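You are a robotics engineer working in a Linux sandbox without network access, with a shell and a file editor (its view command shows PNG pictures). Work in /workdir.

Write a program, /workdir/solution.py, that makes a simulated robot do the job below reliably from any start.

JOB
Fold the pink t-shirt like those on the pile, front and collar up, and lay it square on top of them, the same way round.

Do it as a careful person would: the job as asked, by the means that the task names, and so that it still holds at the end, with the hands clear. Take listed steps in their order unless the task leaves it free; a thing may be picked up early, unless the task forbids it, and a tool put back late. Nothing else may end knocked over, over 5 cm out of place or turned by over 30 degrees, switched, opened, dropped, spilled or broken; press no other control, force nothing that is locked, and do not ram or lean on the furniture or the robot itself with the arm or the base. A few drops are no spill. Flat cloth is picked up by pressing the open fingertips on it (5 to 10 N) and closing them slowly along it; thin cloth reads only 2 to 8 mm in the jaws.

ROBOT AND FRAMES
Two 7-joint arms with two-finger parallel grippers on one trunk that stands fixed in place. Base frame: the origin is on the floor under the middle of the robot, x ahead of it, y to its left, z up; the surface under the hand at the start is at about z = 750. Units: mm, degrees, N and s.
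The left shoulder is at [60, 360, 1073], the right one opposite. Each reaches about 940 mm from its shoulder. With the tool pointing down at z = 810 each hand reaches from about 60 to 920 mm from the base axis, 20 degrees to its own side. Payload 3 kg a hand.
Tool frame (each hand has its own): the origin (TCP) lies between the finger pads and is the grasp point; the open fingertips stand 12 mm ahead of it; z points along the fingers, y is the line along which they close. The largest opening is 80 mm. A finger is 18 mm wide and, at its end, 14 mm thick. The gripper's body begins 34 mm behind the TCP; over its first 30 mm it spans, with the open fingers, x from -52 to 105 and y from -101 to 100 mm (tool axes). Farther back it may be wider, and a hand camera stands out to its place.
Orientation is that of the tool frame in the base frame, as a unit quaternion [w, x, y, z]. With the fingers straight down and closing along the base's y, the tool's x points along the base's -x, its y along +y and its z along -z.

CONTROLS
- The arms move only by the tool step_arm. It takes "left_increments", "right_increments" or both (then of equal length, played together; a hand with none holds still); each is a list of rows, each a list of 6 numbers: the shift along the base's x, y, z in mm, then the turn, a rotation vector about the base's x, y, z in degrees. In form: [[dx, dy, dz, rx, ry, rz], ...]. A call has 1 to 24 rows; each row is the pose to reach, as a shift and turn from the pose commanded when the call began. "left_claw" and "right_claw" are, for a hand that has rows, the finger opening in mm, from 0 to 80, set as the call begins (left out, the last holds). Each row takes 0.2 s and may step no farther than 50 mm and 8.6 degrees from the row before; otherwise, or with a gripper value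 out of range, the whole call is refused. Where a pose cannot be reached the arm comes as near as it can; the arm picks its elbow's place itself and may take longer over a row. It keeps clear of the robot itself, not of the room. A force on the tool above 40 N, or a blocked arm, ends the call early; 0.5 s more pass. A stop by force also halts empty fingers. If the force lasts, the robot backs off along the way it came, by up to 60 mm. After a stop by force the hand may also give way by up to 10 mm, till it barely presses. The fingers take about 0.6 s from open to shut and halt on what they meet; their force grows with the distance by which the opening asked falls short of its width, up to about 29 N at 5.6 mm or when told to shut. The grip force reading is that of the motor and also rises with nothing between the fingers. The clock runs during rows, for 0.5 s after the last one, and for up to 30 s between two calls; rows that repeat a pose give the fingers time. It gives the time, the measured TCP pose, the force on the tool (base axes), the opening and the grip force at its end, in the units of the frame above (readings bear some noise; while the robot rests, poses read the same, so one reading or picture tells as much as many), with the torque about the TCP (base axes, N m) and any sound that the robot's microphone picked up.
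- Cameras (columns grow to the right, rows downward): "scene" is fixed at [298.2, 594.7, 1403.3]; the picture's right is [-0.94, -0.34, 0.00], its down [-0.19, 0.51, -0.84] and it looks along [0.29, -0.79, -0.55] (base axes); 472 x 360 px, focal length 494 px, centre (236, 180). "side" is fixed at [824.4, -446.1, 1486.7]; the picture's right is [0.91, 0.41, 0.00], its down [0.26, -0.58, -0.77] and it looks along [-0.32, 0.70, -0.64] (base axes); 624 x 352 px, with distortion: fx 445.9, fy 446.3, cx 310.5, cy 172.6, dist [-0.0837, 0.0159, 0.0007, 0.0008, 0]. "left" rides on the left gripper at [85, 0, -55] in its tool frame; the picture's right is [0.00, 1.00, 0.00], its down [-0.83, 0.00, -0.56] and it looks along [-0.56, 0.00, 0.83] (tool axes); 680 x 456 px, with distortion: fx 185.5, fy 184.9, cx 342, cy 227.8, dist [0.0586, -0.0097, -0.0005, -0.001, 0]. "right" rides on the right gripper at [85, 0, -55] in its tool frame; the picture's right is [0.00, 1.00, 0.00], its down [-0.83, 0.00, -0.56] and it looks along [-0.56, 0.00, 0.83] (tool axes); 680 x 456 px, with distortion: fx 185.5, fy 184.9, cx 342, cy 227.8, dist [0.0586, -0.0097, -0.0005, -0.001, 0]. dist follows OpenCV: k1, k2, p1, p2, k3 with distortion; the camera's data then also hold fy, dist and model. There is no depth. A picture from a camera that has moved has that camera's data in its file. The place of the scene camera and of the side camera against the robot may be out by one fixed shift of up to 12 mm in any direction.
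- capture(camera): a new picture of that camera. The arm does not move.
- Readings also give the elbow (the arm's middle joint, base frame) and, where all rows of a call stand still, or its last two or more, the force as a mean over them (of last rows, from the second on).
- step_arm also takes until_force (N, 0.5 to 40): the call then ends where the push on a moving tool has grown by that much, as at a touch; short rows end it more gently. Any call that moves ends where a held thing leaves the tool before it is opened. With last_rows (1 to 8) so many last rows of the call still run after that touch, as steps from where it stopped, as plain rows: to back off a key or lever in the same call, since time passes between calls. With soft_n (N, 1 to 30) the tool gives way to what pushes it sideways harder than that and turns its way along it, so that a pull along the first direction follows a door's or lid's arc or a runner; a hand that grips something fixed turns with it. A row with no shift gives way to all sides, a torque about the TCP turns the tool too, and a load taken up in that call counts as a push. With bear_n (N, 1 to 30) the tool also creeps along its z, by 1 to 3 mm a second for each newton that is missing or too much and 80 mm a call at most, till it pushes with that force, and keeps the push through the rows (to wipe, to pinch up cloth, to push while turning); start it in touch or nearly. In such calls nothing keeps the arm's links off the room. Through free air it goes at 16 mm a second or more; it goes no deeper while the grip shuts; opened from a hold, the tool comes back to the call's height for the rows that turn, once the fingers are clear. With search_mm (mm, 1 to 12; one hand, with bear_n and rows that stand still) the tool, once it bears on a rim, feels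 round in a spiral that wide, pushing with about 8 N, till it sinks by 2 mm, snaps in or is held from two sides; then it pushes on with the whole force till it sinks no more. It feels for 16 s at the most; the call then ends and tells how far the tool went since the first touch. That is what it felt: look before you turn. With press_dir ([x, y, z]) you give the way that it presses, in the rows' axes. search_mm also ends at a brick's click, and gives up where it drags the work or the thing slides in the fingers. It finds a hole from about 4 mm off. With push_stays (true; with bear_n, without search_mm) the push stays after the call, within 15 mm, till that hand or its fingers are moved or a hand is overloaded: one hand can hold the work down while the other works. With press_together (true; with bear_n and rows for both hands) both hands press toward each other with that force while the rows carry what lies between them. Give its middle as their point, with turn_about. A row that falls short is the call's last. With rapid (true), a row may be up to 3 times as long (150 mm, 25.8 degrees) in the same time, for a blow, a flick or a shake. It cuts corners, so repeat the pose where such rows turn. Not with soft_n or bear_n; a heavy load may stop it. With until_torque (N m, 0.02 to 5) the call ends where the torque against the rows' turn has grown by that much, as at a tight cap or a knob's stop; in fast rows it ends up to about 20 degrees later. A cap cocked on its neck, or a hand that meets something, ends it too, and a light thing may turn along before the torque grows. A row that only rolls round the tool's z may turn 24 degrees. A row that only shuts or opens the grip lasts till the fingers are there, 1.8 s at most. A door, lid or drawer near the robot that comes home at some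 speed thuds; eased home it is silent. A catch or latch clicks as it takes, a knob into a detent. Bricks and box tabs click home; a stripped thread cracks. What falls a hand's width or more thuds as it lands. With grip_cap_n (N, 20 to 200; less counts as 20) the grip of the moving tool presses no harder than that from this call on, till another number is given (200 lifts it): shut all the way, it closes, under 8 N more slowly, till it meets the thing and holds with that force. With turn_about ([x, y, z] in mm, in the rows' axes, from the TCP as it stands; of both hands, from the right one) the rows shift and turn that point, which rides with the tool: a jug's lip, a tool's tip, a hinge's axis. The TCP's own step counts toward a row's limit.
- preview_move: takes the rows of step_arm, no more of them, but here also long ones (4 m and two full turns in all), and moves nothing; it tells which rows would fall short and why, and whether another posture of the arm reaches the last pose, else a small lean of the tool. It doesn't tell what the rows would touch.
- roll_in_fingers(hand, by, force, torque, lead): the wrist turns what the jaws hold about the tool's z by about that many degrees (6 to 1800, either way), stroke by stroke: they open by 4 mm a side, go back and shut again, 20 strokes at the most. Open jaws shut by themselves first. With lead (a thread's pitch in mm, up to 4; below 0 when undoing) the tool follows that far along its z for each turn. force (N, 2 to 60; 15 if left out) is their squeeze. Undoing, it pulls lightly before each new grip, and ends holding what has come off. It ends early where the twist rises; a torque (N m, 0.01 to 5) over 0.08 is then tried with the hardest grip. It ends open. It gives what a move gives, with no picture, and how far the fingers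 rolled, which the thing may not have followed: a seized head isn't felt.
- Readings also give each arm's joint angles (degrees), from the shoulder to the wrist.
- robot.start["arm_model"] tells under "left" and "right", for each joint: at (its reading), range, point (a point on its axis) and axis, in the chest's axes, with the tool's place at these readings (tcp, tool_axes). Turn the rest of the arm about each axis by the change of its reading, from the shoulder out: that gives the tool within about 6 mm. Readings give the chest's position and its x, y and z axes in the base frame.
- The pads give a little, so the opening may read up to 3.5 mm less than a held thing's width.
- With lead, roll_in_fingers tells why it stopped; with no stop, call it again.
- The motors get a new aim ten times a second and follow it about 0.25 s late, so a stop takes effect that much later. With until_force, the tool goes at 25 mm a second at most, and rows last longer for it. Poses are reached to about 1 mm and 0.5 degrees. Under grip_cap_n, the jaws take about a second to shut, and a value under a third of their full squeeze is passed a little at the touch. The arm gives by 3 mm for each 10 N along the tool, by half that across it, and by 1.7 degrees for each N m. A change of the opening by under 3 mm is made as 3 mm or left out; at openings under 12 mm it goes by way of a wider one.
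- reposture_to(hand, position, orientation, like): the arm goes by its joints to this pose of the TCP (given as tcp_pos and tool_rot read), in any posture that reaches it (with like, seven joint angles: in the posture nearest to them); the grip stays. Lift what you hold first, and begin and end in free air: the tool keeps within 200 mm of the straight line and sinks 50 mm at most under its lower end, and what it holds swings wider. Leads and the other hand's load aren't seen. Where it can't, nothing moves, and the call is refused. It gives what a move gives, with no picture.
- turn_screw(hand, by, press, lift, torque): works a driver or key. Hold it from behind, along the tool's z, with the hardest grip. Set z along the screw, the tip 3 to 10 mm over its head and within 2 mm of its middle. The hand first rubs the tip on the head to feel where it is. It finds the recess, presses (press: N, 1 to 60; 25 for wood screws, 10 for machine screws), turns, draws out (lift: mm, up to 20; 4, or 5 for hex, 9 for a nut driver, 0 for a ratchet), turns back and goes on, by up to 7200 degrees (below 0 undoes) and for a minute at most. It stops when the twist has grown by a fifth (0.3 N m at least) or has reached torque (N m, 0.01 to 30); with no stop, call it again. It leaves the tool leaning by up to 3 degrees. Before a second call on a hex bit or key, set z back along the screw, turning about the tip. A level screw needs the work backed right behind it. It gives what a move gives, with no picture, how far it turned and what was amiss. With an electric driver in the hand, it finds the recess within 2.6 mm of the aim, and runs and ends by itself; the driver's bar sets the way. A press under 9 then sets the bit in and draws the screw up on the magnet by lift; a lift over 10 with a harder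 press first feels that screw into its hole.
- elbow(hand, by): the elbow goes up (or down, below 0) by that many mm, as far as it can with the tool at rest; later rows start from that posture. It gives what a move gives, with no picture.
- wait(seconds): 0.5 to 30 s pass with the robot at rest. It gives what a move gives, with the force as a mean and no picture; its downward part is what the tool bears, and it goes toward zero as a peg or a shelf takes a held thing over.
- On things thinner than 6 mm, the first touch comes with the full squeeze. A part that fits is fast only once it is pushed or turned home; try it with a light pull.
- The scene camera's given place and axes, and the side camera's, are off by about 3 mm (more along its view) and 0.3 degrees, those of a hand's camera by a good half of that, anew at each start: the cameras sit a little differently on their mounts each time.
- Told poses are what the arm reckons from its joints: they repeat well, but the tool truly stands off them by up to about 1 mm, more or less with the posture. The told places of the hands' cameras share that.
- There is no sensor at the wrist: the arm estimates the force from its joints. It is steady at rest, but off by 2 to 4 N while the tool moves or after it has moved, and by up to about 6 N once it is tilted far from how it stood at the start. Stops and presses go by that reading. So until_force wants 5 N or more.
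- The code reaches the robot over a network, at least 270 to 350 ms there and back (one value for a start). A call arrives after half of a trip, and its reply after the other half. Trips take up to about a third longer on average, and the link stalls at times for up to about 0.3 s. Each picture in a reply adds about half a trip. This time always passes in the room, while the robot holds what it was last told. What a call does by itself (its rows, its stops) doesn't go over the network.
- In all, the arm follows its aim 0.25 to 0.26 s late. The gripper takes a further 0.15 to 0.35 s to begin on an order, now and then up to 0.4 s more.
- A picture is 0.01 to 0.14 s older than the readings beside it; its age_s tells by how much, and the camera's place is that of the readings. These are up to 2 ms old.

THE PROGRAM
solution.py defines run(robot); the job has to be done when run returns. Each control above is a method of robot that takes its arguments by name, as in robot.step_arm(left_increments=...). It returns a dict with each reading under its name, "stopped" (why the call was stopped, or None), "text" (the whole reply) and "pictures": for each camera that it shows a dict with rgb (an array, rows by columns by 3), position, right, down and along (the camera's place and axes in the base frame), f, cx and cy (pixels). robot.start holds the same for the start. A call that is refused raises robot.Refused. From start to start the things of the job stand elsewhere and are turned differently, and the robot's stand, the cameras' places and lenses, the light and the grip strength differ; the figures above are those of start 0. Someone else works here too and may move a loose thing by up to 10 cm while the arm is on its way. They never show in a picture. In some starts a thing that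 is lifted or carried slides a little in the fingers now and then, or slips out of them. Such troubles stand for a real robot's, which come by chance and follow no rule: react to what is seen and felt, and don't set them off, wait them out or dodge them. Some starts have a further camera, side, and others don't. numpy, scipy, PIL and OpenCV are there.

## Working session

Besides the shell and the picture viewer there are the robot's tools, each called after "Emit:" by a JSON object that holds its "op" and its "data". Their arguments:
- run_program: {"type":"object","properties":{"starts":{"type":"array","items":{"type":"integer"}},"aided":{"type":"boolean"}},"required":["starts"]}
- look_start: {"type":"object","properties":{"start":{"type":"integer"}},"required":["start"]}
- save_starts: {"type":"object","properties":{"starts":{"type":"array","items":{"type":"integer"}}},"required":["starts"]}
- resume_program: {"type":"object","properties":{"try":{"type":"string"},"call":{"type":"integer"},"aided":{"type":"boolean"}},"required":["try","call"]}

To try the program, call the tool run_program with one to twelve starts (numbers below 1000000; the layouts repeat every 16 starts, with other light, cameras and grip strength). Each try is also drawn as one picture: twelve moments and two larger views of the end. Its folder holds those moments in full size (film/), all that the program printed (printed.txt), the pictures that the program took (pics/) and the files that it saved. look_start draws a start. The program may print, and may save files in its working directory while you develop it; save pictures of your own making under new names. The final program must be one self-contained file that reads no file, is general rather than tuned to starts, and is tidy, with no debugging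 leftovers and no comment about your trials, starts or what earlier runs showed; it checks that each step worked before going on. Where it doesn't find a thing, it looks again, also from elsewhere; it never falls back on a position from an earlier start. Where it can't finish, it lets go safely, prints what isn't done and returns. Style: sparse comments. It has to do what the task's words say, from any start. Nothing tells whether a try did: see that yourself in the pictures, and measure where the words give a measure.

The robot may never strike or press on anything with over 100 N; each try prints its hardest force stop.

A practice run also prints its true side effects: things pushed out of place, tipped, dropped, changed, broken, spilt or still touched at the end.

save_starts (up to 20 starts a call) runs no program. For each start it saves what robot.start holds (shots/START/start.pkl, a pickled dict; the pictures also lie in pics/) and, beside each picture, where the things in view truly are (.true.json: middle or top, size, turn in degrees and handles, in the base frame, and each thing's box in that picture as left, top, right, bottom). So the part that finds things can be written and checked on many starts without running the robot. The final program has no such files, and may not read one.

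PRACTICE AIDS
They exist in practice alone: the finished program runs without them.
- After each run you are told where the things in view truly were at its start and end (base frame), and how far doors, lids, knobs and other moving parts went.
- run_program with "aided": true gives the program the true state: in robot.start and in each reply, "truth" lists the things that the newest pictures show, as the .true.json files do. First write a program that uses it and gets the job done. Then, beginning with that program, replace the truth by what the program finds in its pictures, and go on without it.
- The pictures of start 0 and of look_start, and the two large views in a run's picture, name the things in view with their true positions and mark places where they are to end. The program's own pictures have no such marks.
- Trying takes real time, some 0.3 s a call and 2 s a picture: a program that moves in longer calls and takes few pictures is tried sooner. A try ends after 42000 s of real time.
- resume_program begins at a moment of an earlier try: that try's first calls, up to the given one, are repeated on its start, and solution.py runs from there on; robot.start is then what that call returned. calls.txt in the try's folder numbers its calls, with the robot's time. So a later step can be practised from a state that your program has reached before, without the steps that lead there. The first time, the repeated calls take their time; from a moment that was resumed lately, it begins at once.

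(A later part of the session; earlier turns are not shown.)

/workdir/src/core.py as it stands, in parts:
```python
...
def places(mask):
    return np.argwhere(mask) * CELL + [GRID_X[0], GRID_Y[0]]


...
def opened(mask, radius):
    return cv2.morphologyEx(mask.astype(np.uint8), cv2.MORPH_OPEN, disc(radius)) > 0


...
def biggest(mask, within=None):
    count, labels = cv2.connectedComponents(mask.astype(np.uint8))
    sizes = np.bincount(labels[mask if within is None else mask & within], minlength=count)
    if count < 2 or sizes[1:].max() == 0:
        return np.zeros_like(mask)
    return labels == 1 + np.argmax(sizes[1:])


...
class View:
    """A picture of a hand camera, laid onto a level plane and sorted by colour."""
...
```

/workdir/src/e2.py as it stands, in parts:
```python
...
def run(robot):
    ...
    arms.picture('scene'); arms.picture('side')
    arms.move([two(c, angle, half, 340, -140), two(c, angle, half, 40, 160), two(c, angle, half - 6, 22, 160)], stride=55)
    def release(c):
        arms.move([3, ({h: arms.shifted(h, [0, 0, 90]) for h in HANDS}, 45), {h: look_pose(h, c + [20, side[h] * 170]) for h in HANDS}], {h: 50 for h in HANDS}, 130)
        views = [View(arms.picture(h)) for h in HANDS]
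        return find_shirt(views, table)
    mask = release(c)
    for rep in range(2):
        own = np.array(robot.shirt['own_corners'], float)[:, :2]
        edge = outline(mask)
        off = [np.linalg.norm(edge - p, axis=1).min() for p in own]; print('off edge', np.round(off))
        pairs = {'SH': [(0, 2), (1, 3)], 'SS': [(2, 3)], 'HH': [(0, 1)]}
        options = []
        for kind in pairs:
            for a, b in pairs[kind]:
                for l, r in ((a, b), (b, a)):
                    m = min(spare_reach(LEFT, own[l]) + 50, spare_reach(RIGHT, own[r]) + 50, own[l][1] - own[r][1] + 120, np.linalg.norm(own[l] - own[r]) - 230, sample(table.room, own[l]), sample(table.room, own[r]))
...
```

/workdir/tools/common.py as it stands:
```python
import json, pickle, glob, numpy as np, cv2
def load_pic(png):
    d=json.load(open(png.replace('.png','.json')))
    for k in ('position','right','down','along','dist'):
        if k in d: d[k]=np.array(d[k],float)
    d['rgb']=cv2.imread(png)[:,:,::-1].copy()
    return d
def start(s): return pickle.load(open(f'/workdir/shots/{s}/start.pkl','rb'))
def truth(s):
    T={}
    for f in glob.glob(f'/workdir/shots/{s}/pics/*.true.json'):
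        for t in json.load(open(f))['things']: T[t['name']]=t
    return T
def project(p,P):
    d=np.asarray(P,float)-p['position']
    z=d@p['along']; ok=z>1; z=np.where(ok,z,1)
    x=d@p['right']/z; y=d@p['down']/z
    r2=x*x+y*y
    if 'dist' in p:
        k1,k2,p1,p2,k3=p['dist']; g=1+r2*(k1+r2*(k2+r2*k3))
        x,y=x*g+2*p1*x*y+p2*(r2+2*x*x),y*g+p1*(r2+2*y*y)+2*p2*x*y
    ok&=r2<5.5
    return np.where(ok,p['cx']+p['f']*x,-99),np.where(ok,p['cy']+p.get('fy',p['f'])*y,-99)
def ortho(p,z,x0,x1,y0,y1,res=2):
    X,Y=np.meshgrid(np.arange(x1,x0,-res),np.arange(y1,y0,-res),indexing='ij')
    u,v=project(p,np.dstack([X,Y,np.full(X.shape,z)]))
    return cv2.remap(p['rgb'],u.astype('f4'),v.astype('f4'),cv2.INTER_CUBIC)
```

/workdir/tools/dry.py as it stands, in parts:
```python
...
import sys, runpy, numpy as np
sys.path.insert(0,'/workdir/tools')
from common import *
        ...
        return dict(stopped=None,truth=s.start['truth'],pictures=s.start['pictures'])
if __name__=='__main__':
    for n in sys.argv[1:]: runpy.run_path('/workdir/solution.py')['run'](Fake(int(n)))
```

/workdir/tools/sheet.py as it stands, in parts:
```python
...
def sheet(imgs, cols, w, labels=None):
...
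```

View /workdir/v/a.png

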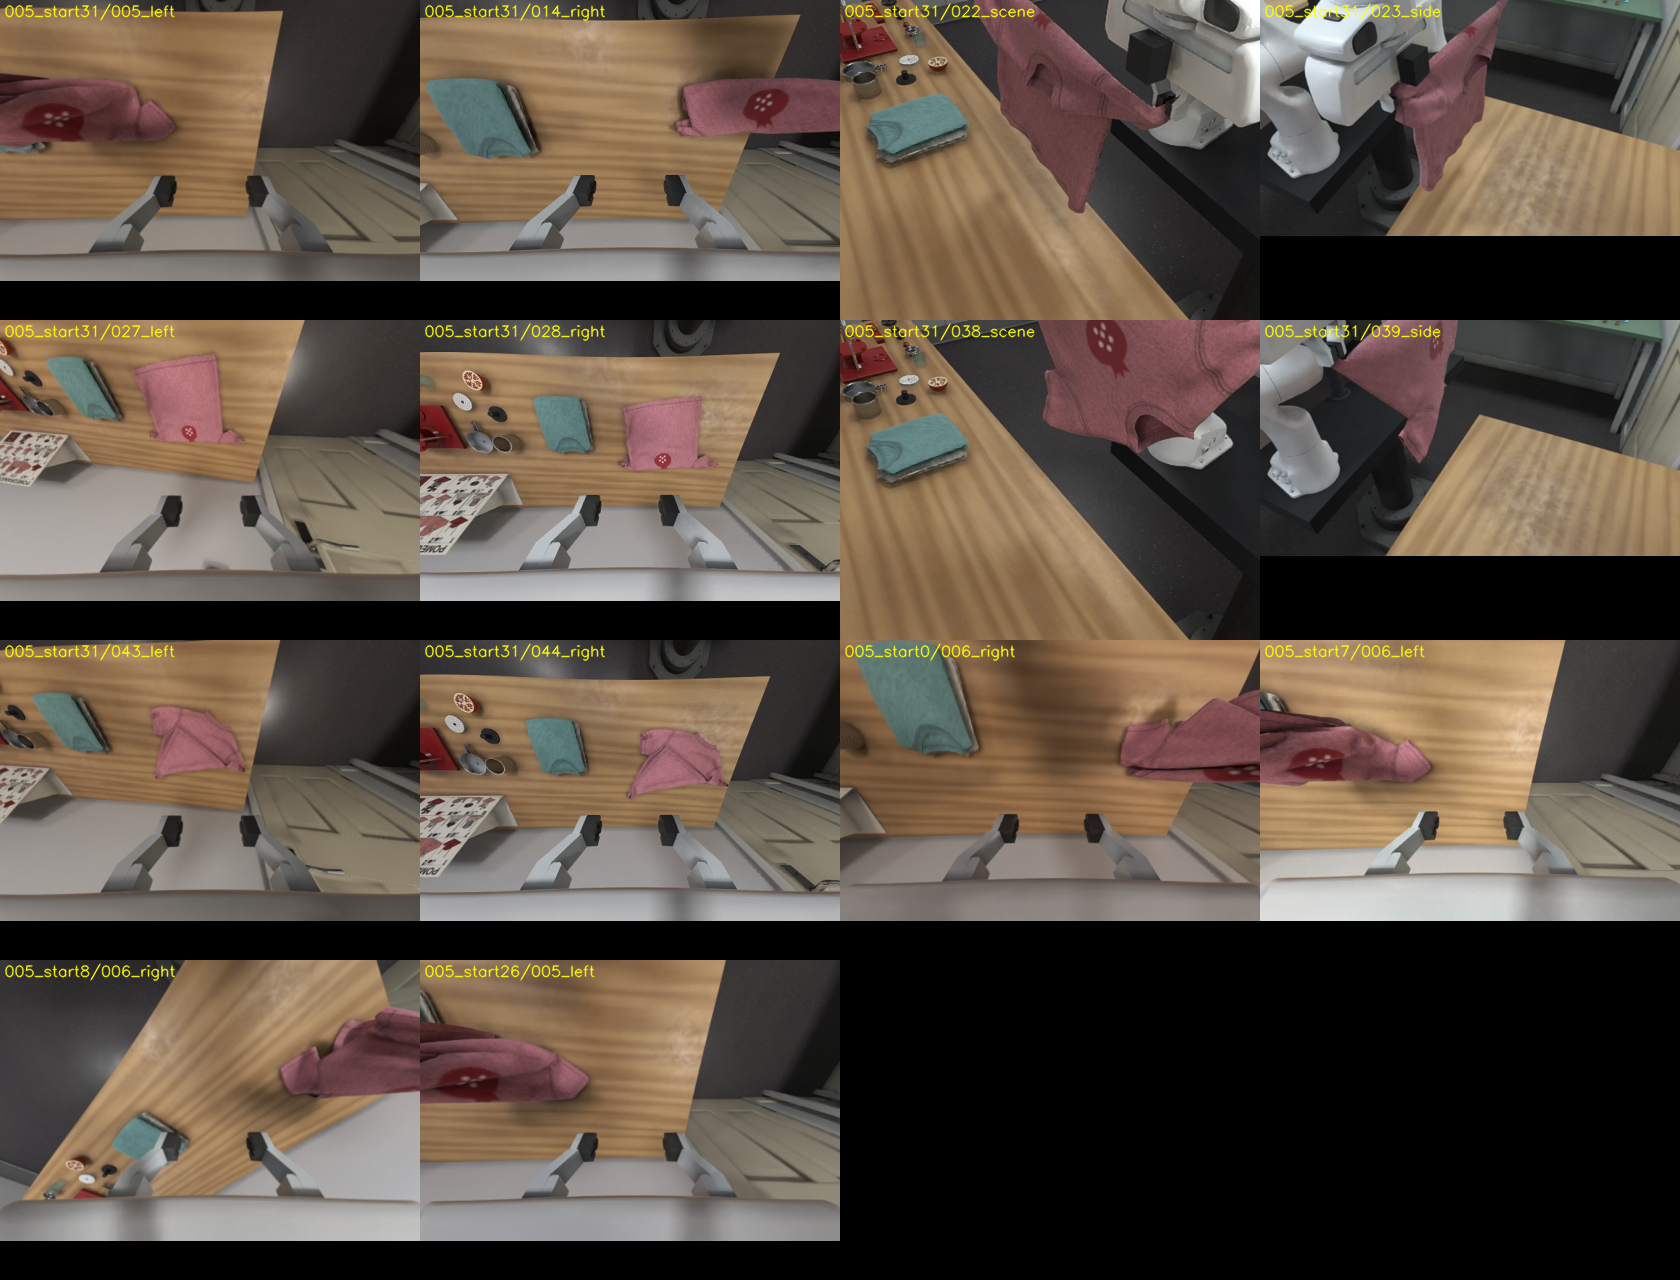

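```bash
cd /workdir; cat > tools/top.py <<'EOF'
import sys,pickle; sys.path.insert(0,'/workdir/tools')
from common import *; from sheet import sheet
def top(f,res=1.2,size=660,z=755,centre=None,marks=True):
    p,t=pickle.load(open(f,'rb'))
    if centre is None:
        sys.path.insert(0,'/workdir/src'); import core
        v=core.View(p); m=core.biggest(core.opened(v.pink,8)); P=core.places(m)
        centre=np.round((P.min(0)+P.max(0))/2,-1) if len(P) else np.array([600,-200])
    x0,x1,y0,y1=centre[0]-size/2,centre[0]+size/2,centre[1]-size/2,centre[1]+size/2
    im=ortho(p,z,x0,x1,y0,y1,res)[:,:,::-1].copy()
    im=np.clip(im*(150/np.percentile(im,85)),0,255).astype(np.uint8)
    px=lambda q:(int((y1-q[1])/res),int((x1-q[0])/res))
    for x in range(int(x0//100+1)*100,int(x1),100):
        cv2.putText(im,str(x),(0,px((x,0))[1]+4),0,0.35,(255,255,255),1)
        for y in range(int(y0//100+1)*100,int(y1),100): cv2.circle(im,px((x,y)),1,(255,255,255),-1)
    for y in range(int(y0//100+1)*100,int(y1),100): cv2.putText(im,str(y),(px((0,y))[0]-12,im.shape[0]-3),0,0.35,(255,255,255),1)
    if t and marks:
        for q,c in zip(t['own_corners']+[t['neck']],[(255,0,0),(255,255,0),(0,255,0),(0,255,255),(0,0,0)]): cv2.circle(im,px(q),3,c,1)
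    return im
if __name__=='__main__':
    cols,w=int(sys.argv[1]),int(sys.argv[2]); fs=sys.argv[3:]
    cv2.imwrite('/workdir/v/a.png',sheet([top(f,660/w) for f in fs],cols,w,[f.split('start')[-1][:-4] for f in fs]))
EOF
python3 tools/top.py 2 660 runs/005_start31/cap021_right.pkl runs/005_start31/cap033_right.pkl
```

```text
(no output)
```

View /workdir/v/a.png

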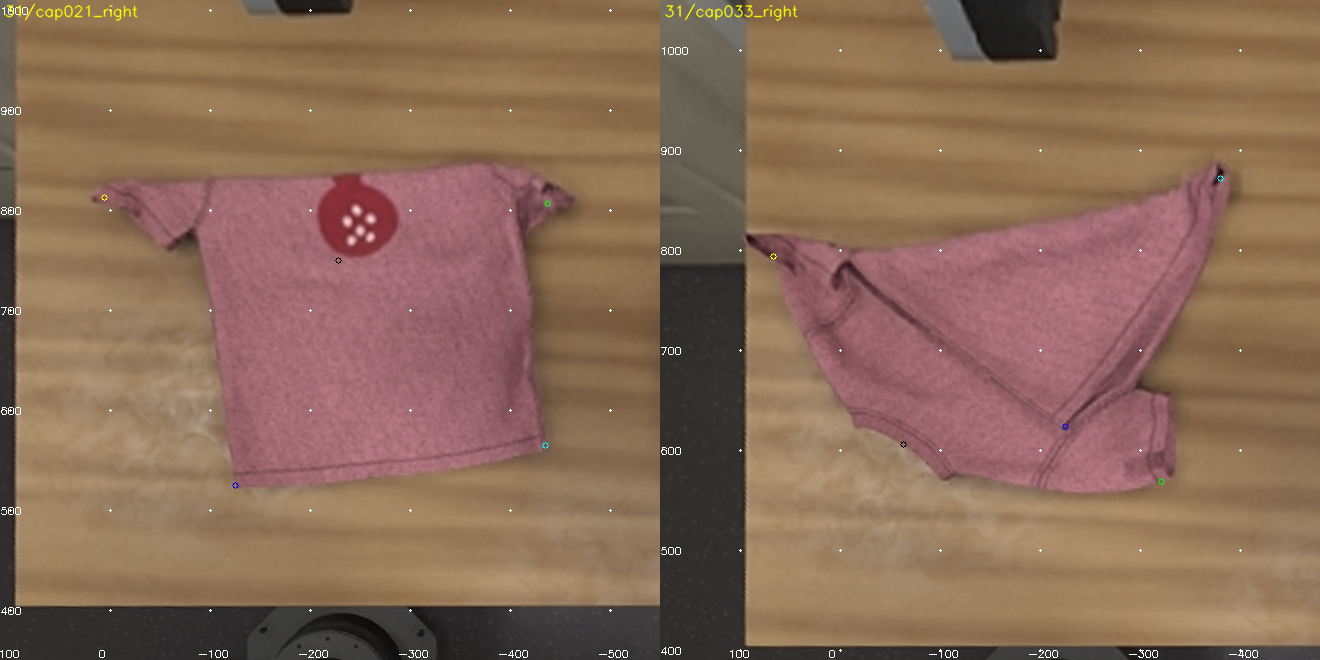

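```bash
cd /workdir && cat src/core.py
```

```text
"""Spread a crumpled t-shirt, fold it and stack it on the pile of folded ones."""
import cv2
import numpy as np
from scipy import ndimage, optimize
from scipy.spatial.transform import Rotation

LEFT, RIGHT = HANDS = ("left", "right")
OTHER = {LEFT: RIGHT, RIGHT: LEFT}
SHOULDER = {LEFT: np.array([60.0, 360.0, 1073.0]), RIGHT: np.array([60.0, -360.0, 1073.0])}
TABLE_Z = 750.0
FINGERTIP = 12.0
REACH = 795.0
DOWN = np.diag([-1.0, 1.0, -1.0])

CELL = 2.0
GRID_X = np.arange(100.0, 1250.0, CELL)
GRID_Y = np.arange(-1000.0, 850.0, CELL)


class Trouble(Exception):
    pass


# ---------------------------------------------------------------- geometry

def unit(v):
    v = np.asarray(v, float)
    return v / max(np.linalg.norm(v), 1e-9)


def heading(v):
    return np.degrees(np.arctan2(v[1], v[0]))


def direction(angle):
    return np.array([np.cos(np.radians(angle)), np.sin(np.radians(angle))])


def normal(v):
    return np.array([-v[1], v[0]])


def wrap(angle, period=360.0):
    return (angle + period / 2) % period - period / 2


def turned(points, angle):
    d = direction(angle)
    return np.asarray(points, float) @ np.array([d, normal(d)])


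def at(xy, height):
    return np.array([xy[0], xy[1], TABLE_Z + height])


def tool(yaw, tilt=0.0):
    """Fingers down, camera behind them as seen along yaw; tilt swings them ahead."""
    return Rotation.from_euler("ZY", [yaw, -tilt], degrees=True).as_matrix() @ DOWN


def bearing(hand, xy):
    return heading(np.asarray(xy)[:2] - SHOULDER[hand][:2])


def spare_reach(hand, xy):
    return REACH - np.linalg.norm(np.asarray(xy)[..., :2] - SHOULDER[hand][:2], axis=-1)


def slack(hand, pos, rot):
    """How far the wrist is from the limit of the stretched arm."""
    arm = pos - 207.0 * rot[:, 2] - SHOULDER[hand]
    along = arm @ rot[:, 2]
    across = np.linalg.norm(arm - along * rot[:, 2])
    return 719.0 - np.hypot(along, across - 88.0)


def air_pose(hand, pos, yaw, tilt=0.0):
    """A pose that leans outward just as far as the reach demands."""
    pos = np.asarray(pos, float)
    axis = np.append(-normal(direction(bearing(hand, pos))), 0.0)
    for lean in range(0, 76, 3):
        rot = Rotation.from_rotvec(axis * lean, degrees=True).as_matrix() @ tool(yaw, tilt)
        if slack(hand, pos, rot) > 22:
            break
    return pos, rot


def jaw_yaw(hand, xy, across):
    """The yaw nearest to the arm's bearing at which the jaws close across the given heading."""
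    natural = bearing(hand, xy)
    return natural + wrap(across - natural, 180.0)


def table_pose(hand, xy, yaw, height):
    """A pose with both fingertips level, at the given height over xy."""
    natural = bearing(hand, xy)
    for share in (0.0, 0.25, 0.5, 0.75, 1.0):
        turn = yaw + share * wrap(natural - yaw)
        for tilt in range(0, 19, 3):
            rot = tool(turn, tilt)
            pos = at(xy, height + 9.0 * np.sin(np.radians(tilt))) - FINGERTIP * rot[:, 2]
            if slack(hand, pos, rot) > 12:
                return pos, rot
    return pos, rot


# ---------------------------------------------------------------- pictures

def project(pic, points):
    d = points - pic["position"]
    depth = d @ pic["along"]
    ahead = depth > 1.0
    depth = np.where(ahead, depth, 1.0)
    x, y = d @ pic["right"] / depth, d @ pic["down"] / depth
    r2 = x * x + y * y
    if "dist" in pic:
        k1, k2, p1, p2, k3 = pic["dist"]
        gain = 1 + r2 * (k1 + r2 * (k2 + r2 * k3))
        x, y = (x * gain + 2 * p1 * x * y + p2 * (r2 + 2 * x * x),
                y * gain + p1 * (r2 + 2 * y * y) + 2 * p2 * x * y)
    ahead &= r2 < 5.5
    u = np.where(ahead, pic["cx"] + pic["f"] * x, -99.0)
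    v = np.where(ahead, pic["cy"] + pic.get("fy", pic["f"]) * y, -99.0)
    return u.astype(np.float32), v.astype(np.float32)


def cells(xy):
    return (np.asarray(xy, float) - [GRID_X[0], GRID_Y[0]]) / CELL


def places(mask):
    return np.argwhere(mask) * CELL + [GRID_X[0], GRID_Y[0]]


def sample(grid, xy, outside=0.0):
    index = np.moveaxis(cells(xy), -1, 0)
    return ndimage.map_coordinates(grid, index.reshape(2, -1), order=1, cval=outside,
                                   output=float).reshape(index.shape[1:])


def drawn(polygon):
    mask = np.zeros((len(GRID_X), len(GRID_Y)), np.uint8)
    cv2.fillPoly(mask, [np.round(cells(polygon)[:, ::-1] * 16).astype(np.int32)], 1, shift=4)
    return mask > 0


def disc(radius):
    size = 2 * int(round(radius / CELL)) + 1
    return cv2.getStructuringElement(cv2.MORPH_ELLIPSE, (size, size))


def opened(mask, radius):
    return cv2.morphologyEx(mask.astype(np.uint8), cv2.MORPH_OPEN, disc(radius)) > 0


def closed(mask, radius):
    return cv2.morphologyEx(mask.astype(np.uint8), cv2.MORPH_CLOSE, disc(radius)) > 0


def grown(mask, radius):
    return cv2.dilate(mask.astype(np.uint8), disc(radius)) > 0


def depth_inside(mask):
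    """Signed distance to the mask's outline in mm, positive inside."""
    inner = cv2.distanceTransform(mask.astype(np.uint8), cv2.DIST_L2, 5)
    outer = cv2.distanceTransform((~mask).astype(np.uint8), cv2.DIST_L2, 5)
    return np.where(mask, inner - 0.5, 0.5 - outer) * CELL


def biggest(mask, within=None):
    count, labels = cv2.connectedComponents(mask.astype(np.uint8))
    sizes = np.bincount(labels[mask if within is None else mask & within], minlength=count)
    if count < 2 or sizes[1:].max() == 0:
        return np.zeros_like(mask)
    return labels == 1 + np.argmax(sizes[1:])


def outline(mask):
    contours, _ = cv2.findContours(mask.astype(np.uint8), cv2.RETR_EXTERNAL, cv2.CHAIN_APPROX_NONE)
    return max(contours, key=len)[:, 0, ::-1] * CELL + [GRID_X[0], GRID_Y[0]]


def area(mask):
    return mask.sum() * CELL ** 2


class View:
    """A picture of a hand camera, laid onto a level plane and sorted by colour."""

    def __init__(self, pic, height=4.0):
        self.pic = pic
        step = 4
        x, y = np.meshgrid(GRID_X[0] + CELL * (np.arange(0, len(GRID_X) + step, step) + (step - 1) / 2),
                           GRID_Y[0] + CELL * (np.arange(0, len(GRID_Y) + step, step) + (step - 1) / 2),
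                           indexing="ij")
        coarse = project(pic, np.dstack([x, y, np.full(x.shape, TABLE_Z + height)]))
        u, v = (cv2.resize(m, None, fx=step, fy=step)[:len(GRID_X), :len(GRID_Y)] for m in coarse)
        rows, columns = pic["rgb"].shape[:2]
        solid = cv2.erode((coarse[0] > -90).astype(np.uint8), np.ones((3, 3), np.uint8))
        solid = cv2.resize(solid, None, fx=step, fy=step, interpolation=cv2.INTER_NEAREST)
        self.seen = ((u > 1) & (u < columns - 2) & (v > 1) & (v < 0.8 * rows)
                     & (solid[:len(GRID_X), :len(GRID_Y)] > 0))
        smooth = cv2.GaussianBlur(pic["rgb"].astype(np.float32), (0, 0), 0.6)
        self.rgb = cv2.remap(smooth, u, v, cv2.INTER_LINEAR)
        log = np.log(self.rgb + 4.0)
        red, blue = log[..., 0] - log[..., 1], log[..., 2] - log[..., 1]
        woody = self.seen & (red > 0.16) & (red < 0.42) & (blue < -0.24)
        if woody.sum() > 2000:
            red, blue = red + 0.25 - np.median(red[woody]), blue - 0.36 - np.median(blue[woody])
        self.red, self.blue, self.light = red, blue, log.mean(axis=2)
        self.wood = self.seen & (red > 0.15) & (red < 0.5) & (blue < -0.17)
        self.pink = self.seen & (red > 0.24) & (blue >= -0.17) & (self.rgb[..., 0] > 25)
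        self.teal = self.seen & (red < -0.11) & (np.abs(blue) < 0.2) & (self.rgb[..., 1] > 35)


# ---------------------------------------------------------------- arms

class Arms:
    def __init__(self, robot):
        self.robot = robot
        self.last = robot.start
        self.pose = {hand: self.measured(hand) for hand in HANDS}

    def measured(self, hand):
        w, x, y, z = self.last[hand + "_tool_rot"]
        return np.array(self.last[hand + "_tcp_pos"], float), Rotation.from_quat([x, y, z, w]).as_matrix()

    def pos(self, hand):
        return self.pose[hand][0].copy()

    def yaw(self, hand):
        return heading(self.pose[hand][1][:, 1]) - 90.0

    def gap(self, hand):
        return self.last[hand + "_finger_gap"]

    def force(self, hand):
        return np.array(self.last[hand + "_force"], float)

    def shifted(self, hand, shift):
        return self.pose[hand][0] + shift, self.pose[hand][1]

    def rows(self, legs, stride):
        """A leg is {hand: pose}, with an own stride in mm if paired with one, or a number of rows to wait."""
        now, rows = dict(self.pose), []
        for leg in legs:
            if isinstance(leg, int):
                rows += [now] * leg
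                continue
            leg, step = leg if isinstance(leg, tuple) else (leg, stride)
            goal = {**now, **leg}
            shift = {h: goal[h][0] - now[h][0] for h in HANDS}
            turn = {h: Rotation.from_matrix(goal[h][1] @ now[h][1].T).as_rotvec() for h in HANDS}
            swing = np.radians(8.3 if stride <= 50 else 20.0)
            count = int(np.ceil(max(max(np.linalg.norm(shift[h]) / step, np.linalg.norm(turn[h]) / swing, 1)
                                    for h in HANDS)))
            for share in np.arange(1, count + 1) / count:
                rows.append({h: (now[h][0] + share * shift[h],
                                 Rotation.from_rotvec(share * turn[h]).as_matrix() @ now[h][1]) for h in HANDS})
            now = goal
        return rows

    def move(self, legs, jaws=None, stride=48.0, hands=(), **options):
        """Play the legs; returns why the move ended early, or None."""
        jaws = jaws or {}
        hands = set(hands) | set(jaws)
        for leg in legs:
            if not isinstance(leg, int):
                hands |= set(leg[0] if isinstance(leg, tuple) else leg)
        if stride > 50:
            options["rapid"] = True
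        rows = self.rows(legs, stride)
        for first in range(0, len(rows), 24):
            part, call = rows[first:first + 24], dict(options)
            for hand in hands:
                pos, rot = self.pose[hand]
                call[hand + "_increments"] = [
                    [*map(float, row[hand][0] - pos),
                     *map(float, Rotation.from_matrix(row[hand][1] @ rot.T).as_rotvec(degrees=True))]
                    for row in part]
                if first == 0 and hand in jaws:
                    call[hand + "_claw"] = float(jaws[hand])
            self.last = self.robot.step_arm(**call)
            astray = False
            for hand in hands:
                measured = self.measured(hand)
                off = np.linalg.norm(measured[0] - part[-1][hand][0]) > 12
                free = off or self.last["stopped"] or "bear_n" in options
                self.pose[hand] = measured if free else part[-1][hand]
                astray |= bool(off)
            if self.last["stopped"] or (astray and "bear_n" not in options):
                return self.last["stopped"] or "fell short"
        return None

    def picture(self, camera):
        return self.robot.capture(camera=camera)["pictures"][camera]


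# ---------------------------------------------------------------- table

class Table:
    """Where the table's top is, and how much of it is free."""

    def __init__(self, views):
        wood = np.any([v.wood for v in views], axis=0)
        pink = np.any([v.pink for v in views], axis=0)
        top = biggest(opened(closed(wood, 4), 14))
        if area(top) < 1e5:
            raise Trouble("the table is not in view")
        self.top = drawn(cv2.convexHull(outline(top).astype(np.float32))[:, 0])
        shirt = biggest(opened(pink & ~wood & self.top, 10))
        bare = closed(top | (grown(shirt, 30) & self.top), 10)
        self.free = biggest(opened(bare, 90), shirt if shirt.any() else None)
        self.free = grown(self.free, 45) & bare
        self.room = depth_inside(self.free)

    def best_place(self, needs, angles, wish=None):
        """Place a pattern of points; each is (xy, hand that must reach it, room it needs)."""
        spots = np.stack(np.meshgrid(np.arange(250.0, 950.0, 12.0), np.arange(-600.0, 650.0, 12.0)), -1).reshape(-1, 2)
        spots = spots[sample(self.room, spots, -999) > -150]
        best = (-np.inf, None, None)
        for angle in angles:
            margins = []
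            for xy, hand, room in needs:
                points = spots + turned(xy, angle)
                if hand:
                    spare = spare_reach(hand, points)
                    margins += [spare + 25, REACH - spare - 290]
                if room is not None:
                    margins.append(sample(self.room, points, -999) - room)
            score = -25 * np.log(np.exp(-np.clip(margins, -900, 900) / 25).sum(axis=0) + np.exp(-2.5))
            if wish:
                score = score + wish(spots, angle)
            i = np.argmax(score)
            if score[i] > best[0]:
                best = (score[i], spots[i], angle)
        return best
```

```bash
cd /workdir && cat src/debug.py src/e2.py && cat tools/dry.py tools/top.py tools/sheet.py tools/common.py && ls runs
```

```text
import os, time, re, pickle
START = int((re.findall(r'start(\d+)', os.getcwd()) or [os.environ.get('START', 0)])[-1])
class Spy:
    def __init__(s, robot):
        s.r = robot; s.start = robot.start; s.Refused = robot.Refused; s.t = robot.start.get('t', 0); s.shirt = None; s.n = 0; s.t0 = time.time()
        s.note(robot.start)
    def note(s, r):
        for t in r.get('truth') or []:
            if 'pink' in t['name']: s.shirt = t
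    def step_arm(s, **a):
        import sys
        t = time.time(); r = s.r.step_arm(**a); s.n += 1
        f = sys._getframe(2); hs = [h for h in HANDS if h + '_increments' in a]
        print('#%d %s:%d t=%.1f (+%.1f, %d rows, real %.0f)' % (s.n, f.f_code.co_name, f.f_lineno, r['t'], r['t'] - s.t, len(a[hs[0] + '_increments']), time.time() - t),
              ' | '.join('%s %s f%s g%.1f' % (h[0], np.round(r[h + '_tcp_pos']).astype(int).tolist(), np.round(r[h + '_force']).astype(int).tolist(), r[h + '_finger_gap']) for h in hs).replace(', ', ','), (r['stopped'] or '')[:90], flush=True)
        s.t = r['t']; return r
    def capture(s, camera):
        r = s.r.capture(camera=camera); s.n += 1; s.note(r)
        p = r['pictures'][camera]
        pickle.dump((p, s.shirt), open('cap%03d_%s.pkl' % (s.n, camera), 'wb')) if 'runs' in os.getcwd() else None
        if s.shirt and r.get('truth'):
            print('#%d cap' % s.n, camera, str(np.array(s.shirt['own_corners']).astype(int).tolist()).replace(', ', ','), 'neck', s.shirt['neck'], 'open', s.shirt['lies_open'], 'top', s.shirt['top_z'], flush=True)
        else: print('#%d cap' % s.n, camera, flush=True)
        return r
    def __getattr__(s, k): return getattr(s.r, k)

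def find_shirt(views, table):
    pink = np.any([v.pink for v in views], axis=0) & ~np.any([v.wood for v in views], axis=0)
    return biggest(closed(opened(pink, 3), 4), table.free)

def tip_grasp(mask, tip, inset=17):
    pts = places(mask)
    near = pts[np.linalg.norm(pts - tip, axis=1) < 45]
    inward = unit(near.mean(axis=0) - tip) if len(near) > 10 else unit(pts.mean(axis=0) - tip)
    return tip + inset * inward, heading(inward)

def look_pose(hand, centre, height=450):
    return air_pose(hand, at(centre, height), 0.0, -12.0)

def pinch(arms, grasps, height=10.0, opening=42, mode='bear', first=None):
    yaw = {h: jaw_yaw(h, xy, a) for h, (xy, a) in grasps.items()}
    def leg(z): return {h: table_pose(h, grasps[h][0], yaw[h], z) for h in grasps}
    why = arms.move([{**leg(100), **(first or {})}, (leg(height + 22), 70), (leg(height), 22)], {h: opening for h in grasps}, 130)
    if why: print('WHY', why)
    if mode == 'bear':
        arms.move([2], {h: 0 for h in grasps}, bear_n=7)
    else:
        for k in range(3):
            f = {h: arms.force(h)[2] for h in grasps}
            if min(f.values()) > 3.5: break
            arms.move([{h: arms.shifted(h, [0, 0, -5.0 if f[h] < 3.5 else 0]) for h in grasps}])
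        arms.move([{h: arms.shifted(h, [0, 0, np.clip((arms.force(h)[2] - 8) / 4, -1.5, 4)]) for h in grasps}, 3], {h: 0 for h in grasps})
    return all(arms.gap(h) > 0.6 for h in grasps)

def run(robot):
    robot = Spy(robot); arms = Arms(robot)
    mode = ('bear', 'pos')[(START // 16) % 2]
    hold = ('SH', 'SS', 'HH')[(START // 32) % 3]
    print(START, mode, hold, time.ctime())
    views = [View(robot.start['pictures'][h], 0) for h in HANDS]
    table = Table(views)
    heap = find_shirt([View(robot.start['pictures'][h], 25) for h in HANDS], table)
    _, spot, _ = table.best_place([((0, 0), LEFT, 120), ((0, 0), RIGHT, 120)], [0])
    side = {LEFT: 1, RIGHT: -1}
    centre = places(heap).mean(axis=0)
    holder = max(HANDS, key=lambda h: spare_reach(h, centre))
    pts = places(depth_inside(heap) > 35)
    p = pts[np.argmax((pts - centre) @ [0, side[holder]])]
    def aside(h): return air_pose(h, at(spot + [-40, side[h] * 330], 330), 0.0, -12.0)
    pinch(arms, {holder: (p, 0.0)}, 22, 50, 'bear', {OTHER[holder]: aside(OTHER[holder])})
    for cycle in range(2):
        taker = OTHER[holder]; s = side[holder]
        length = (430, 560)[cycle]
        yaw = np.clip(wrap(arms.yaw(holder)), -60, 60)
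        _, spot, _ = table.best_place([((0, 0), taker, 120), ((0, s * 30), holder, 120), ((0, s * 200), None, 60), ((0, s * (length - 110)), holder, None)], [0])
        top = air_pose(holder, at(spot + [0, s * 10], length + 30), yaw)
        low = air_pose(holder, at(spot + [0, s * 20], length - 90), yaw)
        end = air_pose(holder, at(spot + [-20, s * (length - 130)], 220), yaw)
        arms.move([2 if cycle else 0, ({holder: arms.shifted(holder, [0, 0, 120]), taker: arms.shifted(taker, [0, -s * 30, 40])}, 70), {holder: top, taker: aside(taker)}, 3, ({holder: low}, 60), ({holder: end, taker: air_pose(taker, at(spot + [30, -s * 50], 290), 0.0, -12.0)}, 70)], {taker: 60}, 110)
        v = View(arms.picture(taker), 5)
        mask = find_shirt([v], table)
        pts = places(mask & (table.room > 0))
        tip = pts[np.argmax(np.linalg.norm(pts - arms.pos(holder)[:2], axis=1))]
        g = tip_grasp(mask, tip)
        print('tip', tip, g)
        if not pinch(arms, {taker: g}, 8, 42, mode):
            arms.move([{taker: arms.shifted(taker, [0, 0, 10])}], {taker: 42})
            pinch(arms, {taker: (g[0] + 8 * direction(g[1]), g[1])}, 8, 42, 'bear')
        span = np.linalg.norm(arms.pos(LEFT) - arms.pos(RIGHT)); print('span', span)
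        if cycle == 0: holder = taker

    def two(c, angle, half, z, fwd=0.0):
        return {h: air_pose(h, at(c + turned((fwd, side[h] * half), angle), z), angle) for h in HANDS}
    def stretch(c, angle, half, z, fwd):
        arms.move([(two(c, angle, half + 70, z, fwd), 5)], until_force=5.5)
        half = np.linalg.norm(arms.pos(LEFT) - arms.pos(RIGHT)) / 2
        print('stretched', 2 * half)
        return half
    _, c, angle = table.best_place([((160, 270), LEFT, 40), ((160, -270), RIGHT, 40), ((-160, 90), RIGHT, 40), ((-160, -90), LEFT, 40)], range(-60, 61, 10))
    up = two(c, angle, span / 2 - 20, 200, -100)
    arms.move([(up, 70), (two(c, angle, span / 2, 430, -140), 70)], stride=70)
    half = stretch(c, angle, span / 2, 430, -140) - 8
    arms.picture('scene'); arms.picture('side')
    arms.move([two(c, angle, half, 340, -140), two(c, angle, half, 40, 160), two(c, angle, half - 6, 22, 160)], stride=55)
    def release(c):
        arms.move([3, ({h: arms.shifted(h, [0, 0, 90]) for h in HANDS}, 45), {h: look_pose(h, c + [20, side[h] * 170]) for h in HANDS}], {h: 50 for h in HANDS}, 130)
        views = [View(arms.picture(h)) for h in HANDS]
        return find_shirt(views, table)
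    mask = release(c)
    for rep in range(2):
        own = np.array(robot.shirt['own_corners'], float)[:, :2]
        edge = outline(mask)
        off = [np.linalg.norm(edge - p, axis=1).min() for p in own]; print('off edge', np.round(off))
        pairs = {'SH': [(0, 2), (1, 3)], 'SS': [(2, 3)], 'HH': [(0, 1)]}
        options = []
        for kind in pairs:
            for a, b in pairs[kind]:
                for l, r in ((a, b), (b, a)):
                    m = min(spare_reach(LEFT, own[l]) + 50, spare_reach(RIGHT, own[r]) + 50, own[l][1] - own[r][1] + 120, np.linalg.norm(own[l] - own[r]) - 230, sample(table.room, own[l]), sample(table.room, own[r]))
                    options.append((min(m, 0) * 10 + 0.05 * (own[l][1] - own[r][1]) - max(off[a], off[b]) + 40 * (kind == (hold if rep == 0 else 'SH')), kind, l, r))
        _, kind, l, r = max(options); print('take', kind, l, r)
        pinch(arms, {LEFT: tip_grasp(mask, own[l]), RIGHT: tip_grasp(mask, own[r])}, 8, 42, mode)
        half = {'SH': 170, 'SS': 210, 'HH': 110}[kind]
        _, c, angle = table.best_place([((200, 200), LEFT, 20), ((200, -200), RIGHT, 20), ((-150, 200), LEFT, 30), ((-150, -220), RIGHT, 30)], range(-30, 31, 10))
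        arms.move([({h: arms.shifted(h, [0, 0, 100]) for h in HANDS}, 60), (two(c, angle, half, 530, -220), 80)], stride=80)
        half = stretch(c, angle, half, 530, -220) - (8 if kind != 'SH' else 18)
        arms.picture('scene'); arms.picture('side')
        arms.move([two(c, angle, half, 450, -220), two(c, angle, half, 40, 200), two(c, angle, half - 4, 20, 205)], stride=55)
        mask = release(c)
        if robot.t > 72: break
    print(time.ctime())
# dry run of solution.py against a fake robot that only checks the call format
import sys, runpy, numpy as np
sys.path.insert(0,'/workdir/tools')
from common import *
from scipy.spatial.transform import Rotation as Rot
class Fake:
    class Refused(Exception): pass
    def __init__(s,n):
        s.start=start(n); s.start['truth']=list(truth(n).values()); s.st={k:v for k,v in s.start.items() if k not in('pictures',)}
    def step_arm(s,**a):
        k=3 if a.get('rapid') else 1; n=set()
        for h in('left','right'):
            if h+'_increments' not in a: assert h+'_claw' not in a; continue
            rows=np.array(a[h+'_increments']); assert 1<=len(rows)<=24; n.add(len(rows))
            P=np.vstack([np.zeros(6),rows])
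            assert np.linalg.norm(np.diff(P[:,:3],axis=0),axis=1).max()<=50*k
            Rr=Rot.from_rotvec(P[:,3:],degrees=True); assert np.degrees((Rr[1:]*Rr[:-1].inv()).magnitude()).max()<=8.6*k
            s.st[h+'_tcp_pos']=list(np.array(s.st[h+'_tcp_pos'])+rows[-1,:3])
            q=s.st[h+'_tool_rot']; q=(Rr[-1]*Rot.from_quat(q[1:]+q[:1])).as_quat(); s.st[h+'_tool_rot']=[q[3],q[0],q[1],q[2]]
            if h+'_claw' in a: s.st[h+'_finger_gap']=max(3,a[h+'_claw'])
        assert len(n)==1
        s.st['t']+=0.2*n.pop()+0.85
        return dict(s.st)
    def capture(s,camera):
        s.st['t']+=.5
        return dict(stopped=None,truth=s.start['truth'],pictures=s.start['pictures'])
if __name__=='__main__':
    for n in sys.argv[1:]: runpy.run_path('/workdir/solution.py')['run'](Fake(int(n)))
import sys,pickle; sys.path.insert(0,'/workdir/tools')
from common import *; from sheet import sheet
def top(f,res=1.2,size=660,z=755,centre=None,marks=True):
    p,t=pickle.load(open(f,'rb'))
    if centre is None:
        sys.path.insert(0,'/workdir/src'); import core
        v=core.View(p); m=core.biggest(core.opened(v.pink,8)); P=core.places(m)
        centre=np.round((P.min(0)+P.max(0))/2,-1) if len(P) else np.array([600,-200])
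    x0,x1,y0,y1=centre[0]-size/2,centre[0]+size/2,centre[1]-size/2,centre[1]+size/2
    im=ortho(p,z,x0,x1,y0,y1,res)[:,:,::-1].copy()
    im=np.clip(im*(150/np.percentile(im,85)),0,255).astype(np.uint8)
    px=lambda q:(int((y1-q[1])/res),int((x1-q[0])/res))
    for x in range(int(x0//100+1)*100,int(x1),100):
        cv2.putText(im,str(x),(0,px((x,0))[1]+4),0,0.35,(255,255,255),1)
        for y in range(int(y0//100+1)*100,int(y1),100): cv2.circle(im,px((x,y)),1,(255,255,255),-1)
    for y in range(int(y0//100+1)*100,int(y1),100): cv2.putText(im,str(y),(px((0,y))[0]-12,im.shape[0]-3),0,0.35,(255,255,255),1)
    if t and marks:
        for q,c in zip(t['own_corners']+[t['neck']],[(255,0,0),(255,255,0),(0,255,0),(0,255,255),(0,0,0)]): cv2.circle(im,px(q),3,c,1)
    return im
if __name__=='__main__':
    cols,w=int(sys.argv[1]),int(sys.argv[2]); fs=sys.argv[3:]
    cv2.imwrite('/workdir/v/a.png',sheet([top(f,660/w) for f in fs],cols,w,[f.split('start')[-1][:-4] for f in fs]))
import sys, cv2, numpy as np
def sheet(imgs, cols, w, labels=None):
    ims=[]
    for i,im in enumerate(imgs):
        if isinstance(im,str): im=cv2.imread(im)
        if im is None: im=np.zeros((10,15,3),np.uint8)
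        if im.ndim==2: im=cv2.cvtColor(im,cv2.COLOR_GRAY2BGR)
        im=cv2.resize(im,(w,int(im.shape[0]*w/im.shape[1])),interpolation=cv2.INTER_AREA if w<im.shape[1] else cv2.INTER_CUBIC)
        if labels: cv2.putText(im,str(labels[i]),(4,16),0,0.5,(0,255,255),1,cv2.LINE_AA)
        ims.append(im)
    h=max(i.shape[0] for i in ims)
    rows=(len(ims)+cols-1)//cols
    out=np.zeros((rows*h,cols*w,3),np.uint8)
    for i,im in enumerate(ims):
        out[i//cols*h:i//cols*h+im.shape[0],i%cols*w:(i%cols+1)*w]=im
    return out
if __name__=='__main__':
    out,cols,w=sys.argv[1],int(sys.argv[2]),int(sys.argv[3])
    fs=sys.argv[4:]
    cv2.imwrite(out,sheet(fs,cols,w,['/'.join(f.split('/')[-3:]).replace('pics/','').replace('.png','') for f in fs]))
import json, pickle, glob, numpy as np, cv2
def load_pic(png):
    d=json.load(open(png.replace('.png','.json')))
    for k in ('position','right','down','along','dist'):
        if k in d: d[k]=np.array(d[k],float)
    d['rgb']=cv2.imread(png)[:,:,::-1].copy()
    return d
def start(s): return pickle.load(open(f'/workdir/shots/{s}/start.pkl','rb'))
def truth(s):
    T={}
    for f in glob.glob(f'/workdir/shots/{s}/pics/*.true.json'):
        for t in json.load(open(f))['things']: T[t['name']]=t
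    return T
def project(p,P):
    d=np.asarray(P,float)-p['position']
    z=d@p['along']; ok=z>1; z=np.where(ok,z,1)
    x=d@p['right']/z; y=d@p['down']/z
    r2=x*x+y*y
    if 'dist' in p:
        k1,k2,p1,p2,k3=p['dist']; g=1+r2*(k1+r2*(k2+r2*k3))
        x,y=x*g+2*p1*x*y+p2*(r2+2*x*x),y*g+p1*(r2+2*y*y)+2*p2*x*y
    ok&=r2<5.5
    return np.where(ok,p['cx']+p['f']*x,-99),np.where(ok,p['cy']+p.get('fy',p['f'])*y,-99)
def ortho(p,z,x0,x1,y0,y1,res=2):
    X,Y=np.meshgrid(np.arange(x1,x0,-res),np.arange(y1,y0,-res),indexing='ij')
    u,v=project(p,np.dstack([X,Y,np.full(X.shape,z)]))
    return cv2.remap(p['rgb'],u.astype('f4'),v.astype('f4'),cv2.INTER_CUBIC)
002_start0
003_start0
004_start0
004_start10
004_start12
004_start7
005_start0
005_start26
005_start28
005_start31
005_start33
005_start43
005_start53
005_start62
005_start7
005_start70
005_start8
005_start92
```

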